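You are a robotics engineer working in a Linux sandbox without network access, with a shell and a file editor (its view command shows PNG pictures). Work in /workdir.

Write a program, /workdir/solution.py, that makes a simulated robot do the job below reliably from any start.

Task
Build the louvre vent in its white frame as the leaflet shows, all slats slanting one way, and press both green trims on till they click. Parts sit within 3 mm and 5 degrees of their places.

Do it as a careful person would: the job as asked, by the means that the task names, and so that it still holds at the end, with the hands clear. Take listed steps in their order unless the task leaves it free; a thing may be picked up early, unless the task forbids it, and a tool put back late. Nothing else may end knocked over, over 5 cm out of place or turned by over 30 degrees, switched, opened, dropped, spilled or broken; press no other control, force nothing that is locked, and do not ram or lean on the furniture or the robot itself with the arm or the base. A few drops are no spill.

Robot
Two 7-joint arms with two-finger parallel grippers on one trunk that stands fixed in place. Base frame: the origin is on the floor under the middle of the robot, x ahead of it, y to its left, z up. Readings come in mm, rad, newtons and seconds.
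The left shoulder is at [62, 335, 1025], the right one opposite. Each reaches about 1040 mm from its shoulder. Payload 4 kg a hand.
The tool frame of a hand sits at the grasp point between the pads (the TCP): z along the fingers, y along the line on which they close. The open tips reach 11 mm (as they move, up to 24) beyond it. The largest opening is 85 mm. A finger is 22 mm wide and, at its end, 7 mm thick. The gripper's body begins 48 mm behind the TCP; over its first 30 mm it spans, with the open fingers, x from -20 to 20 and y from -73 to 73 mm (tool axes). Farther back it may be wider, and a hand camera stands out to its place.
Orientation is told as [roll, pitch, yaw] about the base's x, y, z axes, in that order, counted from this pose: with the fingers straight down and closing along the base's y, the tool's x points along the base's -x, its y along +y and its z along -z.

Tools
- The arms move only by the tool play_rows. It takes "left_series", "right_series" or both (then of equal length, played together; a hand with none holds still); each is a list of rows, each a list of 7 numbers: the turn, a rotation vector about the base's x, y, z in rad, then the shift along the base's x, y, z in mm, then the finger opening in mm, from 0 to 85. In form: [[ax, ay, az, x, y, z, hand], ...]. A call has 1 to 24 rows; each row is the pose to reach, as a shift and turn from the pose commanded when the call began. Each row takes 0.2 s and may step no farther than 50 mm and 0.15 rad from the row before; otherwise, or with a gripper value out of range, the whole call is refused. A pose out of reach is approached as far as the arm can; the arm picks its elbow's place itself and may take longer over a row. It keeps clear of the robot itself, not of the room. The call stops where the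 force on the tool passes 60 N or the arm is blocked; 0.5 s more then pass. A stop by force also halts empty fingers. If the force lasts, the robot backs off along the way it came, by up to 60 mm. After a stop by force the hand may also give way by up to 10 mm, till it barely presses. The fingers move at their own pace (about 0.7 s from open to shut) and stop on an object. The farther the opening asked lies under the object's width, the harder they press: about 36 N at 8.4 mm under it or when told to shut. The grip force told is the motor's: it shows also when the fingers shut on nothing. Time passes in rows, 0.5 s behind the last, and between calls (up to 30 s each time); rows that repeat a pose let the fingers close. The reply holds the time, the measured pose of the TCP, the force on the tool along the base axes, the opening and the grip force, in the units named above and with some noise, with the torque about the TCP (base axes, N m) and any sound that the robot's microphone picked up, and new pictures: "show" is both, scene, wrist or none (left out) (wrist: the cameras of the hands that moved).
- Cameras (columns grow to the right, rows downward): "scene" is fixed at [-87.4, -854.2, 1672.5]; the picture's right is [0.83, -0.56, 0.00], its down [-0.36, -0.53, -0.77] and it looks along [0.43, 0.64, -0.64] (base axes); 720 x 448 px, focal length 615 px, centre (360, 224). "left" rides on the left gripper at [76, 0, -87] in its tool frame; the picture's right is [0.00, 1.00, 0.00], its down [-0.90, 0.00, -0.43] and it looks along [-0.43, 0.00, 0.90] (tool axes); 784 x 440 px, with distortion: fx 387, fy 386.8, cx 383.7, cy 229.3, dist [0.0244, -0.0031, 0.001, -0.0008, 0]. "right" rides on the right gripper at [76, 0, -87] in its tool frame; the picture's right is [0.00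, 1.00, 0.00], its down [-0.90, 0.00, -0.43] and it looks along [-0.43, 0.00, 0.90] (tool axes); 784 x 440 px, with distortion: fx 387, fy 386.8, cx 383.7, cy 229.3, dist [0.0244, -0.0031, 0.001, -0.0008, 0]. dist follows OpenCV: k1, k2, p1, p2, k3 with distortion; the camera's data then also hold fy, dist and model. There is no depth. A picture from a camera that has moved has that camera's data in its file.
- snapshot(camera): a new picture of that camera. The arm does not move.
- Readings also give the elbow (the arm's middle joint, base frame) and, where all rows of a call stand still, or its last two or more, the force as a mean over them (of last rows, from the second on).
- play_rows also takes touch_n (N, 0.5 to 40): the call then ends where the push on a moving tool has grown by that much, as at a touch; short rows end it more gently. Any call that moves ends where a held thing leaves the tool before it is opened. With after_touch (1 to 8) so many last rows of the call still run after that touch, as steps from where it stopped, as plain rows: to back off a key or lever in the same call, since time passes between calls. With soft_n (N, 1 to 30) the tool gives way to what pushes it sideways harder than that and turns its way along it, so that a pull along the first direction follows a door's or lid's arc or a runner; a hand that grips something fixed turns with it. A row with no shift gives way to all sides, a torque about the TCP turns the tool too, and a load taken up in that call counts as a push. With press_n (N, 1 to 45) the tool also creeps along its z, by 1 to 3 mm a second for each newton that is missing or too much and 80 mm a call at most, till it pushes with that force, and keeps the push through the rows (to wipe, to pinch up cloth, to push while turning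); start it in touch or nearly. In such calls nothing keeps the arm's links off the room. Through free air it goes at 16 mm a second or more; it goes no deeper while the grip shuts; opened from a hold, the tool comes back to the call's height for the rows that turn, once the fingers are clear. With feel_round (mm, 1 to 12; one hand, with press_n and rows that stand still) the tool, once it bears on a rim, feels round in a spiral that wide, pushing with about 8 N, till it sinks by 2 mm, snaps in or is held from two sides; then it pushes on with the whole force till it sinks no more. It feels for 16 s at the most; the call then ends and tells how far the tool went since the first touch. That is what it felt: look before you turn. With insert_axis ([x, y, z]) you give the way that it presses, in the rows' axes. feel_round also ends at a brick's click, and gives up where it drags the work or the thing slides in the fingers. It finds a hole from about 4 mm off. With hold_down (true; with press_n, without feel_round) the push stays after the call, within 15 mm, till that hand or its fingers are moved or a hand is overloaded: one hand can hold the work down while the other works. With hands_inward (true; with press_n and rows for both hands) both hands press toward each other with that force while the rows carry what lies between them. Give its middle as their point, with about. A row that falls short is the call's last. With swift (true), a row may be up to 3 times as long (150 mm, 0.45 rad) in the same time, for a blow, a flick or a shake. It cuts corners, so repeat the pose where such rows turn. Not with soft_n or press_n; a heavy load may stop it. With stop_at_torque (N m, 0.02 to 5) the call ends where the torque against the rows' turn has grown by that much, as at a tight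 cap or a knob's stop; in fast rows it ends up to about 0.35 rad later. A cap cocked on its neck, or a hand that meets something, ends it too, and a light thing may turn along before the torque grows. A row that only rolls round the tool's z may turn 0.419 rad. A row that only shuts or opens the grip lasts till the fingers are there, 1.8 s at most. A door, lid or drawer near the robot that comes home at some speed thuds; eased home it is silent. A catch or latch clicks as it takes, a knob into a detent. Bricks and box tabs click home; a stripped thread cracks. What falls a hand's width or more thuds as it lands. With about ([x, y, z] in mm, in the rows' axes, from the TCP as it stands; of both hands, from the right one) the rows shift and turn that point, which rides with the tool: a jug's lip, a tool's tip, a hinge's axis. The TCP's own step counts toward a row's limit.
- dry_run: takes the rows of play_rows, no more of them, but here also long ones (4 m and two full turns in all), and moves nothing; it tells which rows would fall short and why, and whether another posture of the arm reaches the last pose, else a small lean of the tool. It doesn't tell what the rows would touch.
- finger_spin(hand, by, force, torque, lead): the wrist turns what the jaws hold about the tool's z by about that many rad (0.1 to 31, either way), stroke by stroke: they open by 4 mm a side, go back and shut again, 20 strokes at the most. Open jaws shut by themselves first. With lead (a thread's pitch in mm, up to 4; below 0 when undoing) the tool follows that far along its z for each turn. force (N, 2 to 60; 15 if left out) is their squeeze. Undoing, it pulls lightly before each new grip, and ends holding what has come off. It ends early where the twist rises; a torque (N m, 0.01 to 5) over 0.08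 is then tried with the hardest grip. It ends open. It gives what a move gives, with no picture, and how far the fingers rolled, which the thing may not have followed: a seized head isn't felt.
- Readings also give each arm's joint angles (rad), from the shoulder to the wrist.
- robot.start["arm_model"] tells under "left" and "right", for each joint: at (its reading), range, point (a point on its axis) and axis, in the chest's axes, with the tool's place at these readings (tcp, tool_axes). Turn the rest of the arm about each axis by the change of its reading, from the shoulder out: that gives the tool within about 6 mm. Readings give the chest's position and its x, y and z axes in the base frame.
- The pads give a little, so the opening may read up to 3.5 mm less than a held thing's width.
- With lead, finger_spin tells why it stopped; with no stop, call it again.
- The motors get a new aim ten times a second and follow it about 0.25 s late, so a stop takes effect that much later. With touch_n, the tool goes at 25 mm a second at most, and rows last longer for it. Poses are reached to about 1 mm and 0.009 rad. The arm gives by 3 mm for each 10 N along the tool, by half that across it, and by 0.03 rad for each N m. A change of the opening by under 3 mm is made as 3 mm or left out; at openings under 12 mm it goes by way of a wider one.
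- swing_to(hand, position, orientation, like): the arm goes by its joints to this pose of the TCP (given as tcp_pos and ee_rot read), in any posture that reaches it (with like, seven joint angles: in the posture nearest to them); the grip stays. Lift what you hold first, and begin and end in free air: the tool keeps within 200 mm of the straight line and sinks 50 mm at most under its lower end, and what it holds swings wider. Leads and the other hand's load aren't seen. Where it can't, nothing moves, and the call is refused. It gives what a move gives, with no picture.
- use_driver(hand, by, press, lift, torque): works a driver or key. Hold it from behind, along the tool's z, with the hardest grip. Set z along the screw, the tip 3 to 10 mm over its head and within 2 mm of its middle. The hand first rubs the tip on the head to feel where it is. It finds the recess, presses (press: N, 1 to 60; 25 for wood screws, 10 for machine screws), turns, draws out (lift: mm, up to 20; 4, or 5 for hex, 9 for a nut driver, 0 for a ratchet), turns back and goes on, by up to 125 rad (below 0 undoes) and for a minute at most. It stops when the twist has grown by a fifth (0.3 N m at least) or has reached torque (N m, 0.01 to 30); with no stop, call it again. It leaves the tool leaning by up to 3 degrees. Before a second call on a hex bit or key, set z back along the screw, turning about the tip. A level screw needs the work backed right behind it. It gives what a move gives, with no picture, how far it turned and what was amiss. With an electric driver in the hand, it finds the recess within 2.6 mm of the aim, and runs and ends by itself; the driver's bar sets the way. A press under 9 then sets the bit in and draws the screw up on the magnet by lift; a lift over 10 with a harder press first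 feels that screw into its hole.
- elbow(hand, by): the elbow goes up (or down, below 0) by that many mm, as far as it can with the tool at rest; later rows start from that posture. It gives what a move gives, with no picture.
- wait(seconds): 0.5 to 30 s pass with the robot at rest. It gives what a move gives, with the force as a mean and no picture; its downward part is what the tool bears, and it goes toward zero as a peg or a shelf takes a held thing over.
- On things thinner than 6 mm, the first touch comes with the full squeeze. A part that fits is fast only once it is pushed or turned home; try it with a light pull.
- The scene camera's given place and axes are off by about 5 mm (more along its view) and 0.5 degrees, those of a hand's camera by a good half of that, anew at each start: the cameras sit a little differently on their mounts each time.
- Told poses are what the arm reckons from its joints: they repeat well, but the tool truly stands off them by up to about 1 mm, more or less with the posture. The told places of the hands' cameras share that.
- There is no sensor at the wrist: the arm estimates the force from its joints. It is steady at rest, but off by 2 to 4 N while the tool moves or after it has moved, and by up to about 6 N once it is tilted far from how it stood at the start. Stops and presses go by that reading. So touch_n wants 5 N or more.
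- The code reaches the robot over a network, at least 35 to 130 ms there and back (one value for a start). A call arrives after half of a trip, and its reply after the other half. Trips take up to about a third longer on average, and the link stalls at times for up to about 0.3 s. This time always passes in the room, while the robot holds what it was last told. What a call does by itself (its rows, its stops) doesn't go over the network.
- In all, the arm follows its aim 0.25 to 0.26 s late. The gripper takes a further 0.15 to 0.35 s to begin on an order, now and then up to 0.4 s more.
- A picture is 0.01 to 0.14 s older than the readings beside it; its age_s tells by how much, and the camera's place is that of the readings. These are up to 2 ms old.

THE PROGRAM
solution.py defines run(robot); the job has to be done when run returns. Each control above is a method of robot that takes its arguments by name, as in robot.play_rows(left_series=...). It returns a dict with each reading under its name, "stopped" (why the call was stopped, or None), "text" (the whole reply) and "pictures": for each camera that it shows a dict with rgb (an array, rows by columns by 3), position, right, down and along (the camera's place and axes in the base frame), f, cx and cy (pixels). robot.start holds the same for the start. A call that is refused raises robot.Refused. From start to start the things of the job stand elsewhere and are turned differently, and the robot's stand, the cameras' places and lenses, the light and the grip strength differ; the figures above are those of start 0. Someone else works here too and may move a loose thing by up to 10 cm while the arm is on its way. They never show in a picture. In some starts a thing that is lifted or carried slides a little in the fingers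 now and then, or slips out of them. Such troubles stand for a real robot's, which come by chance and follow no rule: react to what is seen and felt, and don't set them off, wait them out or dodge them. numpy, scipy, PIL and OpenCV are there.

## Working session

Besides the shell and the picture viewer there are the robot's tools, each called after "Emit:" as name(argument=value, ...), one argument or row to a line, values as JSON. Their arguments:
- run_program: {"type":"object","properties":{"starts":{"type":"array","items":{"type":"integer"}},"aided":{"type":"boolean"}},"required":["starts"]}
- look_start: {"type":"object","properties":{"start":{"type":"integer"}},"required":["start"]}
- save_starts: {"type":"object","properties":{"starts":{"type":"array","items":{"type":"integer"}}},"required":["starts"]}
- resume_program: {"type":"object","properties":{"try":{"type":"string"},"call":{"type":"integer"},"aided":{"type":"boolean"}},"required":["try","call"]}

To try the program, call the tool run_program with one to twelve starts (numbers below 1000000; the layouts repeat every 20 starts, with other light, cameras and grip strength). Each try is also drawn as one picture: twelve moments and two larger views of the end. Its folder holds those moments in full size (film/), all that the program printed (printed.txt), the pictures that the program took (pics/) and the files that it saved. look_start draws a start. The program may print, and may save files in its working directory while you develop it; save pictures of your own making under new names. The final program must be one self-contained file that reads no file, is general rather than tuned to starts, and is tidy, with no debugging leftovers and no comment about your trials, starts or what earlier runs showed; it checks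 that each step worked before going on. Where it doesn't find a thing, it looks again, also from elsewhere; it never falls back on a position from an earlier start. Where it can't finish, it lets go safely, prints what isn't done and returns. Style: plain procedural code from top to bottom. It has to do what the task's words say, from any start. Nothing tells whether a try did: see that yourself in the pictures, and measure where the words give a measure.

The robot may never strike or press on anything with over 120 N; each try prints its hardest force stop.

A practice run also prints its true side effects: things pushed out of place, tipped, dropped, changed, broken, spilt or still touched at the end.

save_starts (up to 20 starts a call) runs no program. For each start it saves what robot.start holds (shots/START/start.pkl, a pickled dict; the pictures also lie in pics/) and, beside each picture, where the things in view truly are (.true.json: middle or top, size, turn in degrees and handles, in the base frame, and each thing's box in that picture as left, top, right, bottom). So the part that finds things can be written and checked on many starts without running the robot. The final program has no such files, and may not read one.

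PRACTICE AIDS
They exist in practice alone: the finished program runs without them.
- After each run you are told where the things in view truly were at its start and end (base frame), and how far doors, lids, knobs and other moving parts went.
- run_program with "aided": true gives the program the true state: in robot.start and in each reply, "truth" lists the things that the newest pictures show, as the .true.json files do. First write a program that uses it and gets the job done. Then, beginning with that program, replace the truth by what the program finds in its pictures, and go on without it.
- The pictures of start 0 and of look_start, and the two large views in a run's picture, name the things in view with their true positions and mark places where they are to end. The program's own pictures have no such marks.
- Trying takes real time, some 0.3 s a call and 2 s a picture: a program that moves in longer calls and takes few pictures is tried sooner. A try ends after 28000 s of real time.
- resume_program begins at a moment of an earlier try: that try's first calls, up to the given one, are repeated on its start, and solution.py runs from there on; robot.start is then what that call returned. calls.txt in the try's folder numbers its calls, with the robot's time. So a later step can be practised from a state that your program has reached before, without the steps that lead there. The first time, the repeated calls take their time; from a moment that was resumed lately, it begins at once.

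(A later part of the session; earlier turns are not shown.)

```bash
cd /workdir && wc -l src/*.py && cat src/a_geo.py src/b_vis.py
```

```text
  201 src/a_geo.py
  206 src/b_vis.py
  172 src/c_mot.py
  205 src/d_find.py
  242 src/d_lost.py
  585 src/e_job.py
 1611 total
"""Builds the louvre vent: screen, two slat holders, eight slats, two trims.

Lengths are in mm and angles in degrees; a pose is a 4 x 4 matrix. In a part's own axes x runs
across it, y along it and z up from its underside. The frame's x points away from the robot.
"""
import itertools

import cv2
import numpy as np
from scipy.spatial import cKDTree
from scipy.spatial.transform import Rotation

inv = np.linalg.inv
norm = np.linalg.norm


# ---------------------------------------------------------------- poses

def pose(p=(0, 0, 0), roll=0.0, pitch=0.0, yaw=0.0):
    T = np.eye(4)
    T[:3, :3] = Rotation.from_euler("xyz", [roll, pitch, yaw], degrees=True).as_matrix()
    T[:3, 3] = p
    return T


def nudge(d):
    """The pose for three shifts and a rotation vector."""
    T = np.eye(4)
    T[:3, :3] = Rotation.from_rotvec(np.radians(d[3:])).as_matrix()
    T[:3, 3] = d[:3]
    return T


def offset(A, B):
    """The nudge that leads from A to B, in A's axes."""
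    D = inv(A) @ B
    return np.r_[D[:3, 3], np.degrees(Rotation.from_matrix(D[:3, :3]).as_rotvec())]


def put(T, points):
    return np.asarray(points, float) @ T[:3, :3].T + T[:3, 3]


def shifted(T, by):
    return pose(by) @ T


def raised(T, by):
    return T @ pose((0, 0, by))


def wrap(angle):
    return (angle + 180) % 360 - 180


def heading(v):
    return np.degrees(np.arctan2(v[1], v[0]))


# ---------------------------------------------------------------- shapes

def loop(corners):
    return list(zip(corners, corners[1:] + corners[:1]))


def mirrored(pairs, axes=(0, 1)):
    for axis in axes:
        flip = 1 - 2 * np.eye(3)[axis]
        pairs = pairs + [(flip * p, flip * q) for p, q in pairs]
    return pairs


def box_edges(lo, hi):
    corners = list(itertools.product(*zip(lo, hi)))
    return [(corners[i], corners[i | b]) for i in range(8) for b in (1, 2, 4) if not i & b]


def shape(edges, boxes, step=3.0, colour=None):
    """Points along a thing's edges, to match with pictures, and the boxes that it fills."""
    points, tangents = [], []
    for p, q in np.array(edges, float):
        length = norm(q - p)
        n = max(1, int(length / (step if length > 30 else step / 2)))
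        points += [p + (q - p) * (k + 0.5) / n for k in range(n)]
        tangents += [(q - p) / length] * n
    return {"points": np.array(points), "tangents": np.array(tangents), "colour": colour,
            "boxes": np.sort(np.array(boxes, float).reshape(-1, 2, 3), axis=1)}


def merged(things, at):
    """Several things, given as (shape, pose), as one shape in the axes of a pose."""
    parts = [(form, inv(at) @ T) for form, T in things]
    return {"points": np.concatenate([put(T, form["points"]) for form, T in parts]),
            "tangents": np.concatenate([form["tangents"] @ T[:3, :3].T for form, T in parts]), "parts": parts}


def skin(form):
    """Points all over the boxes that a thing fills."""
    if "skin" not in form:
        points = []
        for (lo, hi), axis in itertools.product(form["boxes"], range(3)):
            ticks = [np.linspace(a, b, 2 if k == axis else int((b - a) / 3) + 2) for k, (a, b) in enumerate(zip(lo, hi))]
            points.append(np.stack(np.meshgrid(*ticks), -1).reshape(-1, 3))
        form["skin"] = np.concatenate(points)
    return form["skin"]


def within(form, T, points, margin):
    """Which of the points lie in a thing at T, deeper than the margin."""
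    P = put(inv(T), points)[:, None]
    return ((P > form["boxes"][:, 0] + margin) & (P < form["boxes"][:, 1] - margin)).all(2).any(1)


def frame_shape():
    edges = [((65, 0, 36), (65, 143, 36)), ((62, 0, 36), (62, 140, 36)),
             ((0, 143, 36), (44, 143, 36)), ((0, 140, 36), (44, 140, 36)),
             ((44.7, 139, 36), (44.7, 132, 36)), ((48, 139, 36), (48, 132, 36)),
             ((44.7, 132, 36), (48, 132, 36)), ((34, 0, 3), (34, 128, 3)), ((0, 128, 3), (34, 128, 3)),
             ((65, 157, 0), (65, 157, POST_TOP)), ((65, 143, 36), (65, 143, POST_TOP)),
             ((44, 157, 12), (44, 157, POST_TOP)), ((44, 143, 36), (44, 143, POST_TOP))]
    edges += loop([(44, 143, POST_TOP), (65, 143, POST_TOP), (65, 157, POST_TOP), (44, 157, POST_TOP)])
    boxes = [((62, 0, 0), (65, 143, 36)), ((0, 140, 0), (65, 143, 36)), ((44, 143, 0), (65, 157, POST_TOP)),
             ((44.7, 132, 0), (48, 140, 36)), ((34, 0, 0), (65, 143, 3)), ((0, 128, 0), (65, 143, 3)),
             ((51.5, 147, 0), (57.5, 153, PIN_TOP)), ((65, 78, 0), (82, 122, 12)), ((0, 143, 0), (30, 160, 12))]
    return shape(mirrored(edges), mirrored(boxes))


def screen_shape():
    edges = [((43, 0, 3), (43, 138.5, 3)), ((0, 138.5, 3), (43, 138.5, 3)),
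             ((6, 0, 18), (6, 130, 18)), ((0, 130, 18), (6, 130, 18))]
    return shape(mirrored(edges), [((-43, -138.5, 0), (43, 138.5, 3)), ((-6, -130, 0), (6, 130, 18))])


def holder_shape(telling=False):
    """The slots' mouths lean toward -y. With telling, only the edges that show which way round it is."""
    slope = np.tan(np.radians(SLANT))
    middles = FIRST_SLOT - SLOT_PITCH * np.arange(8)
    edges = [((x, y + side + 6 * slope, 38), (x, y + side + 18 * slope, 26))
             for y, x, side in itertools.product(middles, (-6, 6), (-2.35, 2.35))]
    edges += [(p, q) for p, q in box_edges((-6, -139, 0), (6, 139, 44)) if p[1] == q[1]]
    if not telling:
        edges += mirrored([((6, -139, 0), (6, 139, 0))], (0,))
        for a, b in zip(np.r_[139, middles - 4.9], np.r_[middles + 2.35, -139]):
            edges += [(p, q) for p, q in loop([(-6, a, 44), (6, a, 44), (6, b, 44), (-6, b, 44)])
                      if abs(p[1] + q[1]) < 278]
    return shape(edges, [((-6, -139, 0), (6, 139, 44))], colour="dark")


def trim_shape():
    edges = box_edges((-10.5, -157, 0), (10.5, 157, 12))
    ring = [(3.6 * np.cos(a), 150 + 3.6 * np.sin(a), 12) for a in np.radians(np.arange(0, 360, 30))]
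    return shape(edges + mirrored(loop(ring), (1,)), [((-10.5, -157, 0), (10.5, 157, 12))], colour="green")


def slat_shape():
    box = (-1.5, -60.5, 0), (1.5, 60.5, 42)
    return shape(box_edges(*box), [box], step=2.0)


def rack_shape():
    boxes = mirrored([((-139, 0, 0), (139, 48, 7.5)), ((-139, 36, 0), (139, 48, 22.5))], (1,))
    return shape([e for box in boxes for e in box_edges(*box)], boxes, step=6.0)


def pad_shape():
    """The edges of the wide open finger pads, in the tool's axes."""
    edges = [((11, 44.16, -26), (11, 44.16, 9)), ((11, 49.3, -26), (11, 49.3, 9)),
             ((11, 44.7, -27), (11, 48.8, -27)), ((11, 44.2, 10.3), (11, 48.8, 10.3)),
             ((-11, 42.75, -15), (-11, 42.75, 7)), ((7, 42.5, 10.1), (-5, 42.5, 10.1))]
    return shape(mirrored(edges, (1,)), [], step=1.0)


def tip_reach(opening):
    """How far the fingertips reach beyond the TCP."""
    return np.sqrt(57.5 ** 2 - (opening / 2 - 5.7) ** 2) - 33.7


def hand_boxes(opening):
    """One half of a hand: four boxes of the finger, then the body, the wrist and the camera."""
    y, tip = opening / 2, tip_reach(opening)
    return np.array([((-11, y, tip - 38), (11, y + 7, tip)), ((-8, y, tip - 20), (8, y + 12, tip - 6)),
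                     ((-13, y, tip - 40), (13, y + 18, tip - 20)), ((-14, y + 2, tip - 62), (14, y + 33, tip - 40)),
                     ((-20, 0, -100), (20, 73, -48)), ((-45, 0, -330), (45, 45, -100)),
                     ((45, 0, -170), (100, 30, -100))])


def hand_shape(opening, boxes=7):
    return shape([], mirrored(list(hand_boxes(opening)[:boxes]), (1,)))


SLANT = 32.5        # the slots' lean from upright
SLOT_PITCH = 32.0
FIRST_SLOT = 109.85  # the middle of the leftmost slot at the holder's top
SLOT_DEPTH = 25.5   # from there along the slot to a seated slat's lower edge
FLOOR, WALL_TOP, POST_TOP, PIN_TOP = 3.0, 36.0, 62.6, 70.0
RACK_SLOTS = [pose((34 * (k - 3.5), 0, 8)) for k in range(8)]
SHAPES = {"frame": frame_shape(), "screen": screen_shape(), "holder": holder_shape(),
          "holder marks": holder_shape(True), "trim": trim_shape(), "slat": slat_shape(), "rack": rack_shape(), "pads": pad_shape()}
MOUNT = pose((76, 0, -87), pitch=-25.5) @ pose(yaw=90)   # a hand's camera in its tool axes
FINGERS_DOWN = pose(pitch=180)
HAND = hand_shape(85)


# ---------------------------------------------------------------- matching shapes with pictures

def view_of(picture):
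    T = pose(picture["position"])
    axes = np.array([picture["right"], picture["down"], picture["along"]]).T
    T[:3, :3] = Rotation.from_matrix(axes).as_matrix()
    return {"pose": T, "image": cv2.GaussianBlur(picture["rgb"].astype(np.float32), (0, 0), 0.6),
            "focal": np.array([picture["f"], picture.get("fy", picture["f"])]),
            "centre": np.array([picture["cx"], picture["cy"]]),
            "dist": picture.get("dist", np.zeros(5)), "hands": []}


def pixels(view, T, points):
    """Where the points of a thing at T show in the picture, and which of them lie inside it."""
    C = put(inv(view["pose"]) @ T, points)
    depth = np.maximum(C[..., 2], 1.0)
    x, y = np.clip(C[..., 0] / depth, -2, 2), np.clip(C[..., 1] / depth, -2, 2)
    k1, k2, p1, p2, k3 = view["dist"]
    r2 = x * x + y * y
    gain = 1 + r2 * (k1 + r2 * (k2 + r2 * k3))
    u = x * gain + 2 * p1 * x * y + p2 * (r2 + 2 * x * x)
    v = y * gain + p1 * (r2 + 2 * y * y) + 2 * p2 * x * y
    q = np.stack([u, v], -1) * view["focal"] + view["centre"]
    size = np.array(view["image"].shape[1::-1])
    return q, (C[..., 2] > 20) & (q > 3).all(-1) & (q < size - 4).all(-1)


def hidden(view, T, points, things, margin=0.0):
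    """Which points of a thing at T lie behind the things, given as (shape, pose)."""
    behind = np.zeros(len(points), bool)
    for other, at in things:
        P = put(inv(at) @ T, points)
        ray = put(inv(at), view["pose"][:3, 3]) - P
        ray[np.abs(ray) < 1e-9] = 1e-9
        for lo, hi in other["boxes"]:
            a, b = (lo - margin - P) / ray, (hi + margin - P) / ray
            near, far = np.minimum(a, b).max(1), np.maximum(a, b).min(1)
            behind |= (near < far) & (far > 0) & (near < 1)
    return behind


def scan(view, form, T, reach, others):
    """The picture's contrast across each visible edge point, in half pixels out to reach."""
    q, ok = pixels(view, T, form["points"])
    P, D, q = form["points"][ok], form["tangents"][ok], q[ok]
    along = pixels(view, T, P + D)[0] - q
    distance = norm(put(T, P) - view["pose"][:3, 3], axis=1)
    ok = norm(along, axis=1) > 0.25 * view["focal"][0] / distance
    itself = [(part, T @ at) for part, at in form.get("parts", [(form, np.eye(4))])]
    ok &= ~hidden(view, T, P, itself + list(others), -0.15) & ~hidden(view, T, P, view["hands"], 0.5)
    P, q, along = P[ok], q[ok], along[ok] / norm(along[ok], axis=1, keepdims=True)
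    across = along[:, ::-1] * [1, -1]
    steps = np.arange(-reach - 0.5, reach + 0.75, 0.5)
    strip = np.zeros((len(P), len(steps), 3), np.float32)
    for side in range(-2, 3) if len(P) else ():
        grid = ((q + side * along)[:, None] + steps[:, None] * across[:, None]).astype(np.float32)
        strip += cv2.remap(view["image"], grid, None, cv2.INTER_CUBIC, borderMode=cv2.BORDER_REPLICATE) / 5
    contrast = norm(strip[:, 2:] - strip[:, :-2], axis=-1)
    if form.get("colour") and len(P):
        grid = (q[:, None] + steps[1:-1, None] * across[:, None]).astype(np.float32)
        mask = cv2.remap(colour_masks(view)[form["colour"]].astype(np.float32), grid, None, cv2.INTER_LINEAR)
        contrast *= 0.03 + 0.97 * cv2.dilate(mask, np.ones((1, 9), np.uint8))
    level = strip[:, 1:-1].mean(-1) + 40
    moves = [((pixels(view, T @ nudge(0.1 * d), P)[0] - q) * across).sum(1) / 0.1 for d in np.eye(6)]
    return contrast, level, np.array(moves).T


def scan_all(views, form, T, reach, others):
    return [np.concatenate(part) for part in zip(*[scan(v, form, T, reach, others) for v in views])]


def nearest_edges(contrast, level, within):
    """For each edge point, the distance in pixels to the picture's edge, and how far to trust it."""
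    steps = (np.arange(contrast.shape[1]) - contrast.shape[1] // 2) / 2
    merit = np.zeros(contrast.shape)
    mid = contrast[:, 1:-1]
    merit[:, 1:-1] = mid * (mid >= contrast[:, :-2]) * (mid > contrast[:, 2:])
    merit *= np.exp(-(steps / within) ** 2) * (np.abs(steps) <= within)
    i, k = np.arange(len(contrast)), np.clip(merit.argmax(1), 1, len(steps) - 2)
    a, b, c = contrast[i, k - 1], contrast[i, k], contrast[i, k + 1]
    miss = steps[k] + np.clip(0.25 * (a - c) / np.minimum(a - 2 * b + c, -1e-6), -0.5, 0.5)
    return miss, np.clip((b / level[i, k] - 0.02) / 0.04, 0, 1) * (merit[i, k] > 0)


def sweep(views, form, T, axes, span, others):
    """Tries a grid of nudges along some axes, ever finer, for the one that lays most edges on edges."""
    for _ in range(4):
        moves = scan_all(views, form, T, 1, others)[2][:, axes]
        if len(moves) < 10:
            break
        swing = np.maximum(np.percentile(np.abs(moves), 98, axis=0) * span, 0.1)
        step = max(0.6, (np.prod(2 * swing) / 6000) ** (1 / len(axes)))
        reach = int(min(swing.sum(), 120)) + 3
        contrast, level, moves = scan_all(views, form, T, reach, others)
        response = contrast / (contrast + 0.08 * level)
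        response = cv2.dilate(response, np.ones((1, 2 * int(step) + 1), np.uint8))
        response[:, [0, -1]] = response.mean()
        ticks = np.ceil(swing / step)
        grid = np.array(list(itertools.product(*[np.arange(-n, n + 1) / n for n in ticks])))
        index = np.rint(2 * (grid * span @ moves[:, axes].T + reach)).astype(int).clip(0, 4 * reach)
        score = response[np.arange(len(response)), index].mean(1) - 0.002 * (grid ** 2).sum(1)
        best = np.zeros(6)
        best[axes] = grid[score.argmax()] * span
        T = T @ nudge(best)
        if step <= 0.6:
            break
        span = np.minimum(span, 2 * span / ticks)
    return T


def doubt_of(*spreads):
    return np.diag(np.square(spreads, dtype=float))


def locate(views, form, guess, doubt, others=(), stages=(), telling=(0, 1)):
    """Fits a shape's edges to pictures, from a guess whose doubt is a covariance in its own axes.

    Returns the pose, the doubt that is left, and between them the share of the visible edge points
    that match: of all, and of those that tell about each of the telling axes, whichever is least.
    """
    T = guess
    for axes in stages:
        T = sweep(views, form, T, axes, 2 * np.sqrt(np.diag(doubt))[axes], others)
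    for within in (3.0, 2.0, 1.5, 1.5):
        contrast, level, moves = scan_all(views, form, T, 4, others)
        if len(moves) < 10:
            return guess, 0.0, doubt
        miss, trust = nearest_edges(contrast, level, within)
        d, pull = np.zeros(6), inv(doubt) @ offset(T, guess)
        for _ in range(5):
            weight = 0.3 * trust / (1 + (3 * (miss - moves @ d) / within) ** 2)
            stiffness = moves.T @ (moves * weight[:, None]) + inv(doubt)
            d = np.linalg.solve(stiffness, moves.T @ (weight * miss) + pull)
        T = T @ nudge(d)
    hits, say = trust * (np.abs(miss - moves @ d) < 0.8), moves[:, list(telling)] ** 2 + 1e-3
    return T, min([hits.mean(), *(hits @ say / say.sum(0))]), inv(stiffness)


def camera_mount(views):
    """A hand camera's true place in the tool's axes, from pictures of the wide open fingers."""
    views = [dict(v, pose=MOUNT, hands=[]) for v in views]
    T, match, _ = locate(views, SHAPES["pads"], np.eye(4), doubt_of(4, 3, 5, 0.3, 0.3, 0.3), (), [[0, 1, 2]])
    return inv(T) @ MOUNT, match


# ---------------------------------------------------------------- finding things on the table

def colour_masks(view):
    """Masks from 0 to 1 of the parts' colours, taken relative to the blue table top."""
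    if "masks" not in view:
        r, g, b = np.log(cv2.GaussianBlur(view["image"], (0, 0), 0.7).clip(0, 255) + 6).transpose(2, 0, 1)
        blue, green = b - r, g - (r + b) / 2
        table = blue > np.percentile(blue, 95) - 0.12
        light, blue, green = [c - np.median(c[table]) for c in (g, blue, green)]
        leafy = np.clip((green - 0.08) / 0.12, 0, 1)
        brown = np.clip((-0.5 - blue) / 0.15, 0, 1)
        grey = np.clip((-0.12 - blue) / 0.12, 0, 1) * (1 - leafy) * (1 - brown)
        view["masks"] = {"green": leafy, "brown": brown, "grey": grey,
                         "white": grey * np.clip((light + 0.05) / 0.25, 0, 1),
                         "dark": np.maximum(grey, np.clip((-0.55 - light) / 0.2, 0, 1) * (1 - leafy) * (1 - brown))
                         * np.clip((0.15 - light) / 0.25, 0, 1)}
    return view["masks"]


def plan_map(views, colour, heights, area, cell, others=()):
    """A map of the table (rows: x, columns: y): 1 where the colour shows at all heights, -1 where
    it doesn't, 0 where no picture tells."""
    xs, ys = np.arange(*area[0], cell), np.arange(*area[1], cell)
    low = np.full(len(xs) * len(ys), np.inf, np.float32)
    for view, z in itertools.product(views, heights):
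        P = np.stack(np.broadcast_arrays(xs[:, None], ys, z), -1).reshape(-1, 3)
        q, ok = pixels(view, np.eye(4), P)
        ok[ok] = ~hidden(view, np.eye(4), P[ok], view["hands"] + list(others), 1.0)
        q = np.rint(q[ok]).astype(int)
        low[ok] = np.minimum(low[ok], colour_masks(view)[colour][q[:, 1], q[:, 0]])
    return np.where(np.isinf(low), 0, 2 * low - 1).reshape(len(xs), len(ys)).astype(np.float32)


def rectangles(chart, area, cell, size, hole=(0, 0), rim=7.0, count=3):
    """The best places (score up to 1, x, y, yaw) of a rectangle with a free rim on a map."""
    n = int((np.hypot(*size) / 2 + rim) / cell) + 2
    gx, gy = np.mgrid[-n:n + 1, -n:n + 1] * cell
    best, turn = np.full(chart.shape, -1.0), np.zeros(chart.shape)
    for yaw in np.arange(-90, 90, 2.0):
        c, s = np.cos(np.radians(yaw)), np.sin(np.radians(yaw))
        u, v = np.abs(c * gx + s * gy), np.abs(c * gy - s * gx)
        out = np.maximum(u - size[0] / 2, v - size[1] / 2)
        within = np.maximum(u - hole[0] / 2, v - hole[1] / 2) < 0
        body = (out <= 0) & ~within
        free = ((out > 2) & (out <= rim + 2)) | within
        ends = (u <= size[0] / 2) & (np.abs(out) < 12) & (v > size[1] / 2 - 12)
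        kernel = 0.55 * body / body.sum() - 0.3 * free / free.sum() - 0.15 * ends * np.sign(v - size[1] / 2) / ends.sum()
        score = cv2.filter2D(chart, -1, kernel.astype(np.float32), borderType=cv2.BORDER_CONSTANT)
        turn[score > best] = yaw
        best = np.maximum(best, score)
    found = []
    X, Y = np.mgrid[:chart.shape[0], :chart.shape[1]] * cell
    for _ in range(count):
        i = np.unravel_index(best.argmax(), best.shape)
        found.append((best[i], area[0][0] + X[i], area[1][0] + Y[i], turn[i]))
        c, s = np.cos(np.radians(turn[i])), np.sin(np.radians(turn[i]))
        dx, dy = X - X[i], Y - Y[i]
        best[(np.abs(c * dx + s * dy) < size[0] * 0.9) & (np.abs(c * dy - s * dx) < size[1] * 0.7)] = -1
    return found
```

```bash
cd /workdir && cat src/c_mot.py src/d_find.py
```

```text
# ---------------------------------------------------------------- the arms

OTHER = {"left": "right", "right": "left"}
SIDE = {"left": 1, "right": -1}
bot = {}      # the robot, its newest readings, the poses and openings asked, the cameras' mounts, clicks heard
placed = {}   # name: pose of each thing whose place is known
mislaid = []  # (kind, last pose) of each part that has to be looked for


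def order(control, **arguments):
    """Calls a control of the robot and keeps its readings. A refused call counts as stopped."""
    try:
        reply = getattr(bot["robot"], control)(**arguments)  #R reply = inject(control, arguments) or getattr(bot["robot"], control)(**arguments)
    except bot["robot"].Refused as refusal:
        log("  REFUSED", refusal)  #D
        return {"stopped": "refused", "text": str(refusal)}
    bot["read"].update(reply)
    bot["clicks"] += any(sound in str(reply.get("heard")) for sound in ("snap", "click"))
    trace(control, arguments, reply)  #D
    return reply


def tool(hand):
    read = bot["read"]
    return pose(read[hand + "_tcp_pos"], *np.degrees(read[hand + "_ee_rot"])) @ FINGERS_DOWN


def opening(hand):
    return bot["read"][hand + "_finger_gap"]


def pushing(hand):
    return norm(bot["read"][hand + "_force"]) > 12


def from_shoulder(hand, T):
    """From a hand's shoulder to its wrist, with the tool at T."""
    return put(T, (0, 0, -310)) - np.add(bot["read"]["chest position"], (62, 335 * SIDE[hand], 0))


def hand_yaw(T):
    _, _, z, w = Rotation.from_matrix((T @ FINGERS_DOWN)[:3, :3]).as_quat()
    return 2 * np.degrees(np.arctan2(z, w))


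def strain(hand, T):
    """0 for a pose that the arm reaches with ease, over 1 for one that it may not reach."""
    arm = from_shoulder(hand, T)
    twist = abs(wrap(hand_yaw(T) - heading(arm) - 180))
    length = norm(arm)
    dip = np.arccos(np.clip((length ** 2 + 314 ** 2 - 421 ** 2) / (628 * length), -1, 1)) - np.arcsin(arm[2] / length)
    forearm = np.r_[arm[:2] / norm(arm[:2]) * np.cos(dip), -np.sin(dip)]
    bend = np.degrees(np.arccos(np.clip(forearm @ T[:3, 2], -1, 1)))
    elbow_out = norm(arm[:2]) - 314 * np.cos(dip)
    return max(0.0, (length - 680) / 40, (300 - length) / 50, (twist - 125) / 25, (bend - 105) / 12,
               (110 - elbow_out) / 70)


def play(hand, poses, grip=None, **options):
    """Plays tool poses as rows, and keeps track of the commanded pose that rows count from."""
    if grip is not None:
        bot["grip"][hand] = grip
    start, aim = bot["aim"][hand], poses[-1]
    rows = [[*Rotation.from_matrix(T[:3, :3] @ start[:3, :3].T).as_rotvec(), *(T - start)[:3, 3], bot["grip"][hand]]
            for T in poses]
    reply = order("play_rows", **{hand + "_series": np.array(rows).tolist()}, **options)
    if reply["stopped"]:
        way = offset(start, aim)
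        aim = start @ nudge(way * (offset(start, tool(hand)) @ way) / (way @ way + 1e-9))
    miss = offset(aim, tool(hand))
    far_off = norm(miss[:3]) > 5 or norm(miss[3:]) > 2
    if (far_off and not pushing(hand)) or "now the measured one" in reply["text"]:
        aim = tool(hand)
    elif norm(offset(start, aim)) > 1 and not options and not pushing(hand):
        aim = aim @ nudge(0.25 * miss)
    bot["aim"][hand] = aim
    return reply


def go(hand, goal, grip=None, step=35.0, **options):
    """Moves the tool straight to the goal, turning the way round that the wrist allows.

    Returns whether it got there without a stop. Where it ends up pushing on something, it backs off.
    """
    for _ in range(4):
        start = bot["aim"][hand]
        yaws = hand_yaw(start), hand_yaw(goal)
        swing = wrap(heading(from_shoulder(hand, goal)) - heading(from_shoulder(hand, start)))
        wrist = np.degrees(bot["read"][hand + "_joint angles"][6])
        turn = min(wrap(yaws[1] - yaws[0]) + np.array([0, -360, 360]),
                   key=lambda a: max(abs(wrist - SIDE[hand] * (a - swing)), 165))
        leans = [pose(yaw=-yaw) @ T for yaw, T in zip(yaws, (start, goal))]
        lean = offset(*leans) * [0, 0, 0, 1, 1, 1]
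        shift = (goal - start)[:3, 3]
        n = int(max(norm(shift) / step, (abs(turn) + norm(lean)) / 6.5)) + 1
        shares = np.arange(1, n + 1) / n if n < 3 else np.r_[0.4, np.arange(1, n), n - 0.4, n] / n
        poses = [pose(yaw=yaws[0] + turn * s) @ leans[0] @ nudge(lean * s) for s in shares[:24]]
        for T, s in zip(poses, shares):
            T[:3, 3] = start[:3, 3] + shift * s
        if play(hand, poses, grip, **options)["stopped"]:
            return False
        if pushing(hand) and not options:
            log("  PUSHING", hand, bot["read"][hand + "_force"])  #D
            play(hand, ([start] + poses)[-2::-1][:3])
            return False
        left = offset(tool(hand), goal)
        if norm(left[:3]) < 4 and norm(left[3:]) < 2:
            return True
        log("  SHORT", hand, left) if len(shares) <= 24 else 0  #D
        if len(shares) <= 24:
            bot["aim"][hand] = tool(hand)
        if norm(offset(start, tool(hand))) < 1:
            break
    return False


def travel(hand, goal, grip=None):
    """Goes up, across at a safe height and down to the goal."""
    here = bot["aim"][hand]
    if norm(offset(here, goal)) < 2 and grip in (None, bot["grip"][hand]):
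        return True
    height = max(table_height() + 130, min(here[2, 3], goal[2, 3]))
    for T in (here, goal):
        if T[2, 3] < height - 3 and not go(hand, shifted(T, (0, 0, height - T[2, 3])), grip):
            return False
    return go(hand, goal, grip)


def set_fingers(hand, width):
    play(hand, [bot["aim"][hand]] * 2, width)


def look(hand):
    """A picture from a hand's camera, with the camera's true place and what both hands hide."""
    view = view_of(play(hand, [bot["aim"][hand]], show="wrist")["pictures"][hand])
    view["tool"] = view["pose"] @ inv(MOUNT)
    view["tool"][:3, 3] = tool(hand)[:3, 3]
    view["pose"] = view["tool"] @ bot["mount"][hand]
    view["hands"] = [(hand_shape(opening(hand), 5), view["tool"]),
                     (hand_shape(opening(OTHER[hand])), tool(OTHER[hand]))]
    keep(view, hand)  #D
    return view


def rest_pose(hand):
    """Out of the other hand's way, with its side of the table in view."""
    return pose((520, 25 + 365 * SIDE[hand], 1040), yaw=-90 * SIDE[hand]) @ FINGERS_DOWN


def swing_to_rest(hand):
    """Also brings the arm into its plain posture, elbow up."""
    T = rest_pose(hand)
    reply = order("swing_to", hand=hand, position=T[:3, 3].tolist(), orientation=[0, 0, np.radians(hand_yaw(T))],
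                  like=[0.0, 0.4, 0.0, 1.4, 0.0, 1.35, -1.5])
    bot["aim"][hand] = tool(hand)
    if reply["stopped"]:
        travel(hand, T)


def twisted(hand):
    """Whether the arm has drifted far from its plain posture."""
    angles = bot["read"][hand + "_joint angles"]
    return angles[1] < 0 or abs(angles[2]) > 1.0


def rest(hand):
    if not travel(hand, rest_pose(hand), 85) or twisted(hand):
        log("  UNTWIST", hand, bot["read"][hand + "_joint angles"])  #D
        if tool(hand)[2, 3] > table_height() + 125:
            swing_to_rest(hand)


# ---------------------------------------------------------------- finding the parts

TABLE = 740.0
TABLE_NEAR, TABLE_SIDE = 258.0, 405.0   # from the frame, whose jig is fixed to the table, to the table's edges
OUTLINES = {   # colour, heights at which it shows, outline, hole in it
    "frame": ("grey", (3,), (130, 290), (68, 256)),
    "screen": ("grey", (3,), (86, 277), (0, 0)),
    "holder": ("dark", (3, 40), (12, 278), (0, 0)),
    "trim": ("green", (1, 11), (21, 314), (0, 0)),
    "slat": ("grey", (3,), (42, 121), (0, 0)),
    "rack": ("brown", (8,), (92, 272), (0, 0))}
CORES = {"frame": ("white", 55, 2), "screen": ("white", 0, 9), "holder": ("dark", 0, 12),
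         "trim": ("green", 0, 6), "slat": ("grey", 0, 32)}   # colour, x and z of a line inside it


def kind_of(name):
    return name.split()[0]


def known(*but):
    return [(SHAPES[kind_of(name)], T) for name, T in placed.items() if name not in but]


def loose(kind):
    return [name for name in placed if name.startswith(kind + " loose")]


def note_loose(kind, T):
    name = next(name for k in itertools.count() if (name := f"{kind} loose {k}") not in placed)
    placed[name] = T
    return name


def table_height():
    return placed["frame"][2, 3] if "frame" in placed else TABLE


def work_area():
    if "frame" not in placed:
        return (300, 820), (-350, 400)
    x, y, _ = placed["frame"][:3, 3]
    return (x - TABLE_NEAR - 30, x + 290), (y - TABLE_SIDE - 30, y + TABLE_SIDE + 30)


def outlines(kind, views, others, count, area=None):
    """Rough poses of the things of one kind on the table."""
    (colour, heights, size, hole), area = OUTLINES[kind], area or work_area()
    chart = plan_map(views, colour, table_height() + np.array(heights), area, 3.0, others)
    return [pose((x, y, table_height()), yaw=yaw)
            for score, x, y, yaw in rectangles(chart, area, 3.0, size, hole, count=count) if score > 0.25]


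def colour_share(kind, views, T, others):
    """How much of a thing at T shows its proper colour."""
    colour, x, z = CORES[kind]
    core = np.array([(x, y, z) for y in np.linspace(-0.9, 0.9, 40) * SHAPES[kind]["boxes"][0, 1, 1]])
    seen = [0.0]
    for view in views:
        q, ok = pixels(view, T, core)
        q = np.rint(q[ok & ~hidden(view, T, core, others + view["hands"], 1.0)]).astype(int)
        seen += list(colour_masks(view)[colour][q[:, 1], q[:, 0]])
    return np.mean(seen)


def credible(match, colour):
    """Whether a find has its proper colour; with well matching edges, a little of it will do."""
    return colour > (0.15 if match > 0.7 else 0.5)


def rib_seen(views, T, others):
    """From -1 to 1, whether the top of a trim at T is plain or shows its rib; 0 where it is hidden."""
    xs, ys, votes = np.arange(-7, 7.1, 0.5), np.arange(-130, 131, 2.0), []
    top = np.stack(np.broadcast_arrays(xs, ys[:, None], 12.3), -1).reshape(-1, 3)
    for view in views:
        q, ok = pixels(view, T, top)
        rows = (ok & ~hidden(view, T, top, others + view["hands"], 1.0)).reshape(len(ys), -1).all(1)
        eye = put(inv(T), view["pose"][:3, 3]) - (0, 0, 12)
        if rows.sum() >= 15 and eye[2] > 0.3 * norm(eye):
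            grid = q.reshape(len(ys), -1, 2)[rows].astype(np.float32)
            light = np.log(cv2.remap(view["image"].mean(-1), grid, None, cv2.INTER_LINEAR) + 5)
            profile = np.median(light - light.mean(1, keepdims=True), axis=0)
            ripple = np.ptp(profile - np.polyval(np.polyfit(xs, profile, 2), xs))
            votes.append(np.clip(ripple / 0.02 - 1, -1, 1))
    return np.mean(votes or [0.0])


def marks_match(kind, views, T, others):
    """How well the marks that tell a part's way round match: a holder's slots, a trim's rib."""
    if kind == "holder":
        return locate(views, SHAPES["holder marks"], T, doubt_of(*[0.03] * 6), others)[1]
    return 0.3 * rib_seen(views, T, others) if kind == "trim" else 0.0


def own_axes(T):
    """The numbers of a part's axes (three shifts, three turns) in the order across, along, up."""
    return np.array([0, 1, 2, 3, 4, 5] if abs(T[2, 2]) > abs(T[2, 0]) else [2, 1, 0, 5, 4, 3])


def refine(kind, views, guess, others, telling=(0, 1)):
    """How well a thing that lies near the guess matches the pictures, and its exact pose."""
    fits, axes = [], own_axes(guess)
    for turn in (0, 180) if kind == "holder" and guess[2, 2] > 0.99 else (0,):
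        doubt = doubt_of(*np.array([4, 6, 1.2 if "frame" in placed else 4, 0.3, 0.3, 2])[axes])
        T, match, doubt = locate(views, SHAPES[kind], guess @ pose(yaw=turn), doubt, others,
                                 (axes[[0, 5]], axes[[1, 2]], axes[[0, 2, 5]]), axes[list(telling)])
        colour = colour_share(kind, views, T, others)
        log("    refine", kind, match, colour, marks_match(kind, views, T, others), offset(placed.get("frame", np.eye(4)), T), np.sqrt(np.diag(doubt))[:3])  #D
        if np.diag(doubt)[axes[list(telling)]].max() > 5 or not credible(match, colour):
            match = 0.0
        fits.append((match + marks_match(kind, views, T, others), match, T))
    return max(fits, key=lambda fit: fit[0])[1:]


def search(kind, views, others, count=1):
    """The poses of up to count things of one kind that the pictures show on the table."""
    found = []
    for guess in outlines(kind, views, others, count + 3):
        if len(found) < count:
            match, T = refine(kind, views, guess, others + [(SHAPES[kind], U) for U in found])
            if match > 0.5 and all(norm((T - U)[:3, 3]) > 10 for U in found + [U for _, U in others]):
                found.append(T)
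    return found


def anchored(view, at, others=(), fixed=("frame",)):
    """Corrects a camera's place so that the fixed things show where they are known to be.

    Returns the view and the doubt that is left, in the axes of a pose nearby.
    """
    form = merged([(SHAPES[kind_of(name)], placed[name]) for name in fixed], at)
    prior = doubt_of(0.8, 0.8, 0.8, 0.2, 0.2, 0.2)
    T, match, doubt = locate([view], form, at, prior, known(*fixed) + list(others), ([0, 1], [0, 2], [1, 2]))
    log("    anchor", view.get("id"), match, offset(at, T), np.sqrt(np.diag(doubt)))  #D
    return (dict(view, pose=at @ inv(T) @ view["pose"]), doubt) if match > 0.5 else (view, prior)


def look_from(hand, x, y, height):
    """A picture of the table from above a spot given relative to the frame."""
    travel(hand, pose(placed["frame"][:3, 3] + (x, y, height), yaw=-90 * SIDE[hand]) @ FINGERS_DOWN, 85)
    return look(hand)


def find_frame():
    """Calibrates the hands' cameras and finds the frame. Returns the pictures taken."""
    views = []
    for hand in OTHER:
        swing_to_rest(hand)
    for hand in OTHER:
        view = look(hand)
        mount, match = camera_mount([view, view_of(bot["robot"].start["pictures"][hand])])
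        log("mount", hand, offset(MOUNT, mount), match)  #D
        if match > 0.6:
            bot["mount"][hand] = mount
        views.append(dict(view, pose=view["tool"] @ bot["mount"][hand]))
    for x, y in ((480, 150), (620, 100), (480, 0), (620, 250), (None, None)):
        found = search("frame", views[-2:], [])
        if found or x is None:
            break
        go("left", pose((x, y, 1040), yaw=-90) @ FINGERS_DOWN)
        views.append(look("left"))
    if found:
        placed["frame"] = found[0]
    return views


def find_rack(views):
    """Notes the places of the rack and of the slats that stand in it."""
    row = [(SHAPES["slat"], T) for T in RACK_SLOTS]
    for guess in outlines("rack", views, known(), 1):
        guess = guess @ pose(yaw=90 if guess[1, 0] < 0 else -90)
        T, match, _ = locate(views, merged(row, np.eye(4)), guess, doubt_of(22, 6, 1, 0.3, 0.3, 2),
                             known() + [(SHAPES["rack"], guess)], ([0, 5], [1], [0, 5]))
        log("rack", match, offset(guess, T))  #D
        if match > 0.4:
            placed["rack"] = T
            for slot in RACK_SLOTS:
                note_loose("slat", T @ slot)


def survey(overviews):
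    """Notes the places of the frame, the rack and the loose parts; looks from elsewhere while any is missing."""
    counts = {"screen": 1, "trim": 2, "holder": 2}
    for k, (x, y, height) in enumerate(((-70, 130, 230), (-30, 260, 270), (-130, 200, 290))):
        views = []
        for hand in OTHER:
            views.append(look_from(hand, x, y * SIDE[hand], height))
            go(hand, rest_pose(hand))
        if k == 0:
            fits = [refine("frame", [view], placed["frame"], []) for view in views]
            seen = [offset(placed["frame"], T) for match, T in fits if match > 0.5] or [np.zeros(6)]
            F = placed["frame"] @ nudge(np.mean(seen, axis=0))
            placed["frame"] = pose(F[:3, 3], yaw=heading(F[:, 0]))
        views = [anchored(view, placed["frame"])[0] for view in overviews[:2] + views]
        for kind, count in counts.items():
            for T in search(kind, views, known(), count - len(loose(kind))):
                note_loose(kind, T)
        if "rack" not in placed:
            find_rack(views)
        if "rack" in placed and all(len(loose(kind)) == count for kind, count in counts.items()):
            break
        log("  SURVEY AGAIN", list(placed))  #D
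    for name, T in placed.items():  #D
        log(name, T[:3, 3], heading(T[:, 0]))  #D
```

```bash
cd /workdir && cat src/d_lost.py
```

```text
# ---------------------------------------------------------------- finding a part that lies anyhow

DICE = np.random.default_rng(0)


def clues(view, kind, others):
    """Maps of the edges that no known thing explains (their direction doubled, as a complex number)
    and of the plain areas in a part's colour."""
    light = np.log(view["image"] + 25)
    slopes = cv2.Sobel(light, -1, 1, 0) / 8 + 1j * cv2.Sobel(light, -1, 0, 1) / 8
    power = (np.abs(slopes) ** 2).sum(-1)
    edges = (slopes ** 2).sum(-1) / (power + 0.03 ** 2)
    plain = colour_masks(view)[CORES[kind][0] if kind != "screen" else "grey"].copy()
    if kind in ("slat", "trim"):
        plain *= (1 - cv2.GaussianBlur(np.abs(edges), (0, 0), 1.5)) * (1 - 0.5 * colour_masks(view)["white"])
    for form, T in others:
        outline = shape([edge for box in form["boxes"] for edge in box_edges(*box)], [])
        q, ok = pixels(view, T, outline["points"])
        ok[ok] = ~hidden(view, T, outline["points"][ok], others, -0.15)
        ends = pixels(view, T, (outline["points"] + 2 * outline["tangents"])[ok])[0]
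        for a, b in zip(np.rint(2 * q[ok] - ends).astype(int), np.rint(ends).astype(int)):
            (u0, v0), (u1, v1) = np.maximum(np.minimum(a, b) - 2, 0), np.maximum(a, b) + 3
            patch = edges[v0:v1, u0:u1]
            patch[(patch * np.conj(complex(*(b - a)) ** 2)).real < -0.8 * np.abs(patch) * norm(b - a) ** 2] *= 0.3
    return edges.astype(np.complex64), plain.astype(np.float32)


def box_scores(views, maps, half, poses):
    """How well a box, centred at each of many poses, lies on the clues."""
    signs = np.array([s for s in itertools.product((-1, 0, 1), repeat=3) if np.count_nonzero(s) in (1, 2)])
    sizes = np.where(signs == 0, half, 1).prod(1)
    face = np.count_nonzero(signs, axis=1) == 1
    rows = [(s * half + (s == 0) * half * t, s, f) for s, size, f in zip(signs, sizes, face)
            for n in [int(round(size ** 0.5 / 8)) if f else int(round(size ** 0.5 / 1.3)) * (size > 5)]
            for t in (np.arange(n) + 0.5) / max(n, 1) * 2 - 1]
    points, signs, face = [np.array(column) for column in zip(*rows)]
    R, p = poses[:, :3, :3], poses[:, None, :3, 3]
    P = points @ R.transpose(0, 2, 1) + p
    ahead = P[:, ~face] + (signs[~face] == 0) @ R.transpose(0, 2, 1)
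    total = np.zeros(len(poses))
    for view, (edges, plain) in zip(views, maps):
        eye = (view["pose"][:3, 3] - p) @ R
        q, inside = pixels(view, np.eye(4), P)
        shown = (signs * eye > half).any(-1)
        u, v = np.rint(q * inside[..., None]).astype(int).transpose(2, 0, 1)
        along = (pixels(view, np.eye(4), ahead)[0] - q[:, ~face]) @ [1, 1j]
        on_edge = -(edges[v[:, ~face], u[:, ~face]] * np.conj(along ** 2)).real / (np.abs(along) ** 2 + 0.1)
        for value, part, weight in ((on_edge, ~face, 1.0), (plain[v[:, face], u[:, face]], face, 0.4)):
            total += weight * (value * (shown & inside)[:, part]).sum(1) / (shown[:, part].sum(1) + 1e-6)
    return total / len(views)


def jittered(poses, spreads):
    steps = DICE.normal(size=(len(poses), 6)) * spreads * DICE.uniform(0.1, 1, (len(poses), 1))
    moves = np.tile(np.eye(4), (len(poses), 1, 1))
    moves[:, :3, :3] = Rotation.from_rotvec(np.radians(steps[:, 3:])).as_matrix()
    moves[:, :3, 3] = steps[:, :3]
    return poses @ moves


def middle_of(kind):
    return pose(SHAPES[kind]["boxes"][0].mean(0))


def half_size(kind):
    return np.ptp(SHAPES[kind]["boxes"][0], axis=0) / 2


def lowest_point(kind, T):
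    return put(T, skin(SHAPES[kind]))[:, 2].min() - table_height()


def off_limits(poses):
    """Whether poses lie beyond the table's edges, or behind the frame where the leaflet's drawings are."""
    x, y = np.moveaxis(poses[..., :2, 3] - placed["frame"][:2, 3], -1, 0)
    return (x < -TABLE_NEAR) | (np.abs(y) > TABLE_SIDE) | ((x > 140) & (np.abs(y) < 280))


def scattered(kind, last, spread, n=100000):
    """Random poses of the middle of a part that has fallen from its last pose."""
    half, wide = half_size(kind), DICE.uniform(0.3, 1.6, n)
    turns = np.c_[DICE.choice((0, 90), n) * (kind != "screen") + wide * DICE.normal(0, 22, n),
                  wide * DICE.normal(0, 900 / half[1], n),
                  heading(last[:, 1]) - 90 + wide * DICE.normal(0, 30 * spread / half[1], n)]
    poses = np.tile(np.eye(4), (n, 1, 1))
    poses[:, :3, :3] = Rotation.from_euler("yxz", turns, degrees=True).as_matrix()
    poses[:, :2, 3] = last[:2, 3] + DICE.normal(0, spread, (n, 2))
    poses[:, 2, 3] = table_height() + np.abs(poses[:, 2, :3]) @ half + 55 * DICE.random(n) ** 2
    return poses


def bred(kind, views, others, poses):
    """Varies poses of a part's middle and keeps the better ones, round by round in sharper pictures.

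    Returns the best few that differ.
    """
    half, sharp = half_size(kind), [clues(view, kind, others) for view in views]
    swing = np.degrees(1 / np.array([half[1], max(half[0], half[2], 15), half[1]]))
    for blur, count, brood in ((7, 2000, 0), (7, 1200, 8), (6, 800, 12), (5, 500, 16), (4, 300, 20), (3, 200, 30),
                               (2.2, 120, 30), (1.6, 80, 40), (1.2, 60, 50), (1.0, 60, 50)):
        maps = [((blur + 1) / 2 * (cv2.GaussianBlur(e.real, (0, 0), blur) + 1j * cv2.GaussianBlur(e.imag, (0, 0), blur)),
                 cv2.GaussianBlur(c, (0, 0), blur / 2)) for e, c in sharp]
        spreads = 1.3 * blur * np.r_[1, half[1] / 25, 1, swing]
        family = np.array([poses] + [jittered(poses, spreads) for _ in range(brood)])
        flat = family.reshape(-1, 4, 4)
        scores = np.concatenate([box_scores(views, maps, half, flat[i:i + 1000]) for i in range(0, len(flat), 1000)])
        sunk = table_height() + np.abs(flat[:, 2, :3]) @ half - flat[:, 2, 3]
        scores = (scores - 0.03 * np.maximum(sunk - 1, 0) - off_limits(flat)).reshape(brood + 1, -1)
        ranks = np.argsort(-scores.max(0))[:count]
        poses = family[scores.argmax(0)[ranks], ranks]
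    log("    bred", scores.max(0)[ranks][[0, 1, 2, 5, 10, 20]])  #D
    unlike = []
    for T in poses:
        if all(norm((T - U)[:3, 3]) > 5 or abs(T[:3, 0] @ U[:3, 0]) < 0.98 for U in unlike):
            unlike.append(T)
    return unlike[:4]


def settled(kind, views, guess, others):
    """How well a part that lies anyhow near the guess matches the pictures, and its exact pose."""
    length = half_size(kind)[1]
    doubt = doubt_of(1.5, length / 10, 1.5, 90 / length, 2.2, 90 / length)
    T, _, doubt = locate(views, SHAPES[kind], guess, doubt, others, ([1],))
    T, match, _ = locate(views, SHAPES[kind], T, doubt + doubt_of(0.5, 2, 0.5, 0.3, 0.5, 0.3), others, ([1],), ())
    return match, T


def levelled(kind, T):
    """A part's pose, made level if the part lies on the bare table."""
    up, middle = np.eye(3)[np.abs(T[2, :3]).argmax()] * np.sign(T[2, :3]), (T @ middle_of(kind))[:3, 3]
    turn = Rotation.align_vectors([[0, 0, 1]], [T[:3, :3] @ up])[0].as_rotvec(degrees=True)
    U = nudge(np.r_[middle, turn]) @ shifted(T, -middle)
    U = shifted(U, (0, 0, -lowest_point(kind, U)))
    change = norm(put(U, SHAPES[kind]["points"]) - put(T, SHAPES[kind]["points"]), axis=1).max()
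    propped = any(within(SHAPES[kind], T, put(at, skin(form)), -2).any() for form, at in known())
    return U if change + min(0, lowest_point(kind, T)) < (2.5 if propped else 7) else T


def best_of(kind, views, others, middles, like, resting=True):
    """The match and the pose of the best of a few candidates for a part's middle.

    Of the ways round that look alike, it takes the one nearest to a given pose.
    """
    solid = np.concatenate([put(T, skin(form)) for form, T in others])
    flips, fits = [pose(), pose(pitch=180), pose(yaw=180), pose(roll=180)], []

    def judge(guess):
        match, T = settled(kind, views, guess, others)
        colour, middle = colour_share(kind, views, T, others), T @ middle_of(kind)
        clash = within(SHAPES[kind], T, solid, 1.0 if kind == "slat" else 2.5).sum() > 100
        clash |= any(within(form, U, [middle[:3, 3]], -0.5)[0] for form, U in others if form is SHAPES[kind])
        borne = not resting or lowest_point(kind, T) < 3 or within(SHAPES[kind], T, solid, -3).any()
        log("    fallen", kind, match, marks_match(kind, views, T, others), colour, clash, borne, offset(placed["frame"], T))  #D
        match *= (credible(match, colour) and not clash and not off_limits(middle)) * (1 if borne else 0.4)
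        fits.append((match + 0.25 * colour + marks_match(kind, views, T, others), match, T))

    for middle in middles:
        guesses = sorted((middle @ flip @ inv(middle_of(kind)) for flip in flips),
                         key=lambda T: -3 * T[:3, 2] @ like[:3, 2] - T[:3, 1] @ like[:3, 1])
        for guess in guesses[::{"holder": 1, "trim": 2}.get(kind, 4)]:
            judge(guess)
    for _ in range(30):
        _, match, T = max(fits, key=lambda fit: fit[0])
        if not 0.25 < match < 0.85:
            break
        swing = 400 / half_size(kind)[1]
        judge(jittered((T @ middle_of(kind))[None], (6, 2, 6, swing, 15, swing))[0] @ inv(middle_of(kind)))
    return max(fits, key=lambda fit: fit[0])[1:]


def candidates(kind, views, near, spread):
    """Likely poses of the middle of a part that was last near a pose."""
    middle = near @ middle_of(kind)
    middles = [shifted(middle, (0, 0, -lowest_point(kind, near)))]
    middles += bred(kind, views, known(), scattered(kind, middle, spread))
    if kind != "slat":
        return middles + [T @ middle_of(kind) for T in search(kind, views, known())]
    area = [(at - 130, at + 130) for at in middle[:2, 3]]   # lying flat, a slat shows more by colour than by edges
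    middles += [T @ pose((0, 0, 1.5), pitch=90) for T in outlines(kind, views, known(), 3, area)]
    slots = [placed["rack"] @ T @ middle_of(kind) for T in RACK_SLOTS if "rack" in placed]
    return middles + [T for T in slots if norm((T - middle)[:2, 3]) < 40]


def look_round(spot, distance):
    """Pictures of a spot on the table from four sides."""
    plans = []
    for hand, sideways, back in itertools.product(OTHER, (-6, 4, 14), (-5, 5, 15, 25)):
        stops = [pose(spot, roll=roll - sideways * SIDE[hand], pitch=pitch - back) @ pose(yaw=-90 * SIDE[hand])
                 @ FINGERS_DOWN @ pose((0.4 * distance - 76, 0, 87 - distance))
                 for roll, pitch in ((-12, 14), (12, 14), (12, -14), (-12, -14))]
        cost = sum(5 * strain(hand, T) + norm(from_shoulder(hand, T)) / 400 for T in stops)
        plans.append((cost + (sideways + abs(back)) / 15 + DICE.random(), hand, stops))
    _, hand, stops = min(plans, key=lambda plan: plan[0])
    rest(OTHER[hand])
    views = []
    for T in stops:
        travel(hand, T, 85)
        views.append(anchored(look(hand), pose(spot), (), ["frame"] + loose("slat"))[0])
    return views


def recheck_loose(views, spot):
    """Notes anew the long loose parts near a spot, which a falling one may have moved."""
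    for name in loose("screen") + loose("holder") + loose("trim"):
        kind, T = kind_of(name), placed[name]
        if norm(put(T, SHAPES[kind]["points"]) - spot, axis=1).min() < 110:
            match, U = refine(kind, views, T, known(name), (0,))
            if match < 0.4:
                moved = jittered(np.tile(T @ middle_of(kind), (5000, 1, 1)), (25, 25, 1, 1, 2, 10))
                match, U = best_of(kind, views, known(name), bred(kind, views, known(name), moved), T)
                log("  MOVED", name, match, offset(T, U))  #D
            if match >= 0.4:
                placed[name] = U
            else:
                mislaid.append((kind, placed.pop(name)))


def find_again(kind, last):
    """Looks for a part where it was last, then round that spot, then all over the table.

    Returns the name under which it is noted, or None.
    """
    ring = [(0, 0), (0, 0), (0, -100), (0, 100), (-100, 0), (80, 0)] if last is not None else []
    spots = [shifted(last, (x, y, 0)) for x, y in ring]
    spots += [placed["frame"] @ pose((x, y, 0), yaw=90 * (abs(y) > 150)) for x, y in
              ((-150, 0), (-40, 260), (-40, -240), (0, 0), (-200, 250), (-200, -250), (-40, 350), (-40, -350))]
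    for k, near in enumerate(spots):
        for _ in range(3):
            spot = np.r_[(near @ middle_of(kind))[:2, 3], table_height() + 20]
            views = look_round(spot, 270 if kind == "slat" else 330)
            recheck_loose(views, spot)
            match, T = best_of(kind, views, known(), candidates(kind, views, near, 60 if k else 35), pose())
            log("  FOUND" if match >= 0.55 else "  not found", kind, match, offset(placed["frame"], T), "up", T[2, :3])  #D
            note(kind, T, views)  #D
            if match >= 0.55 and norm((T @ middle_of(kind))[:2, 3] - spot[:2]) < 70:
                return note_loose(kind, levelled(kind, T))
            if match < 0.3:
                break
            near = T
    return None
```

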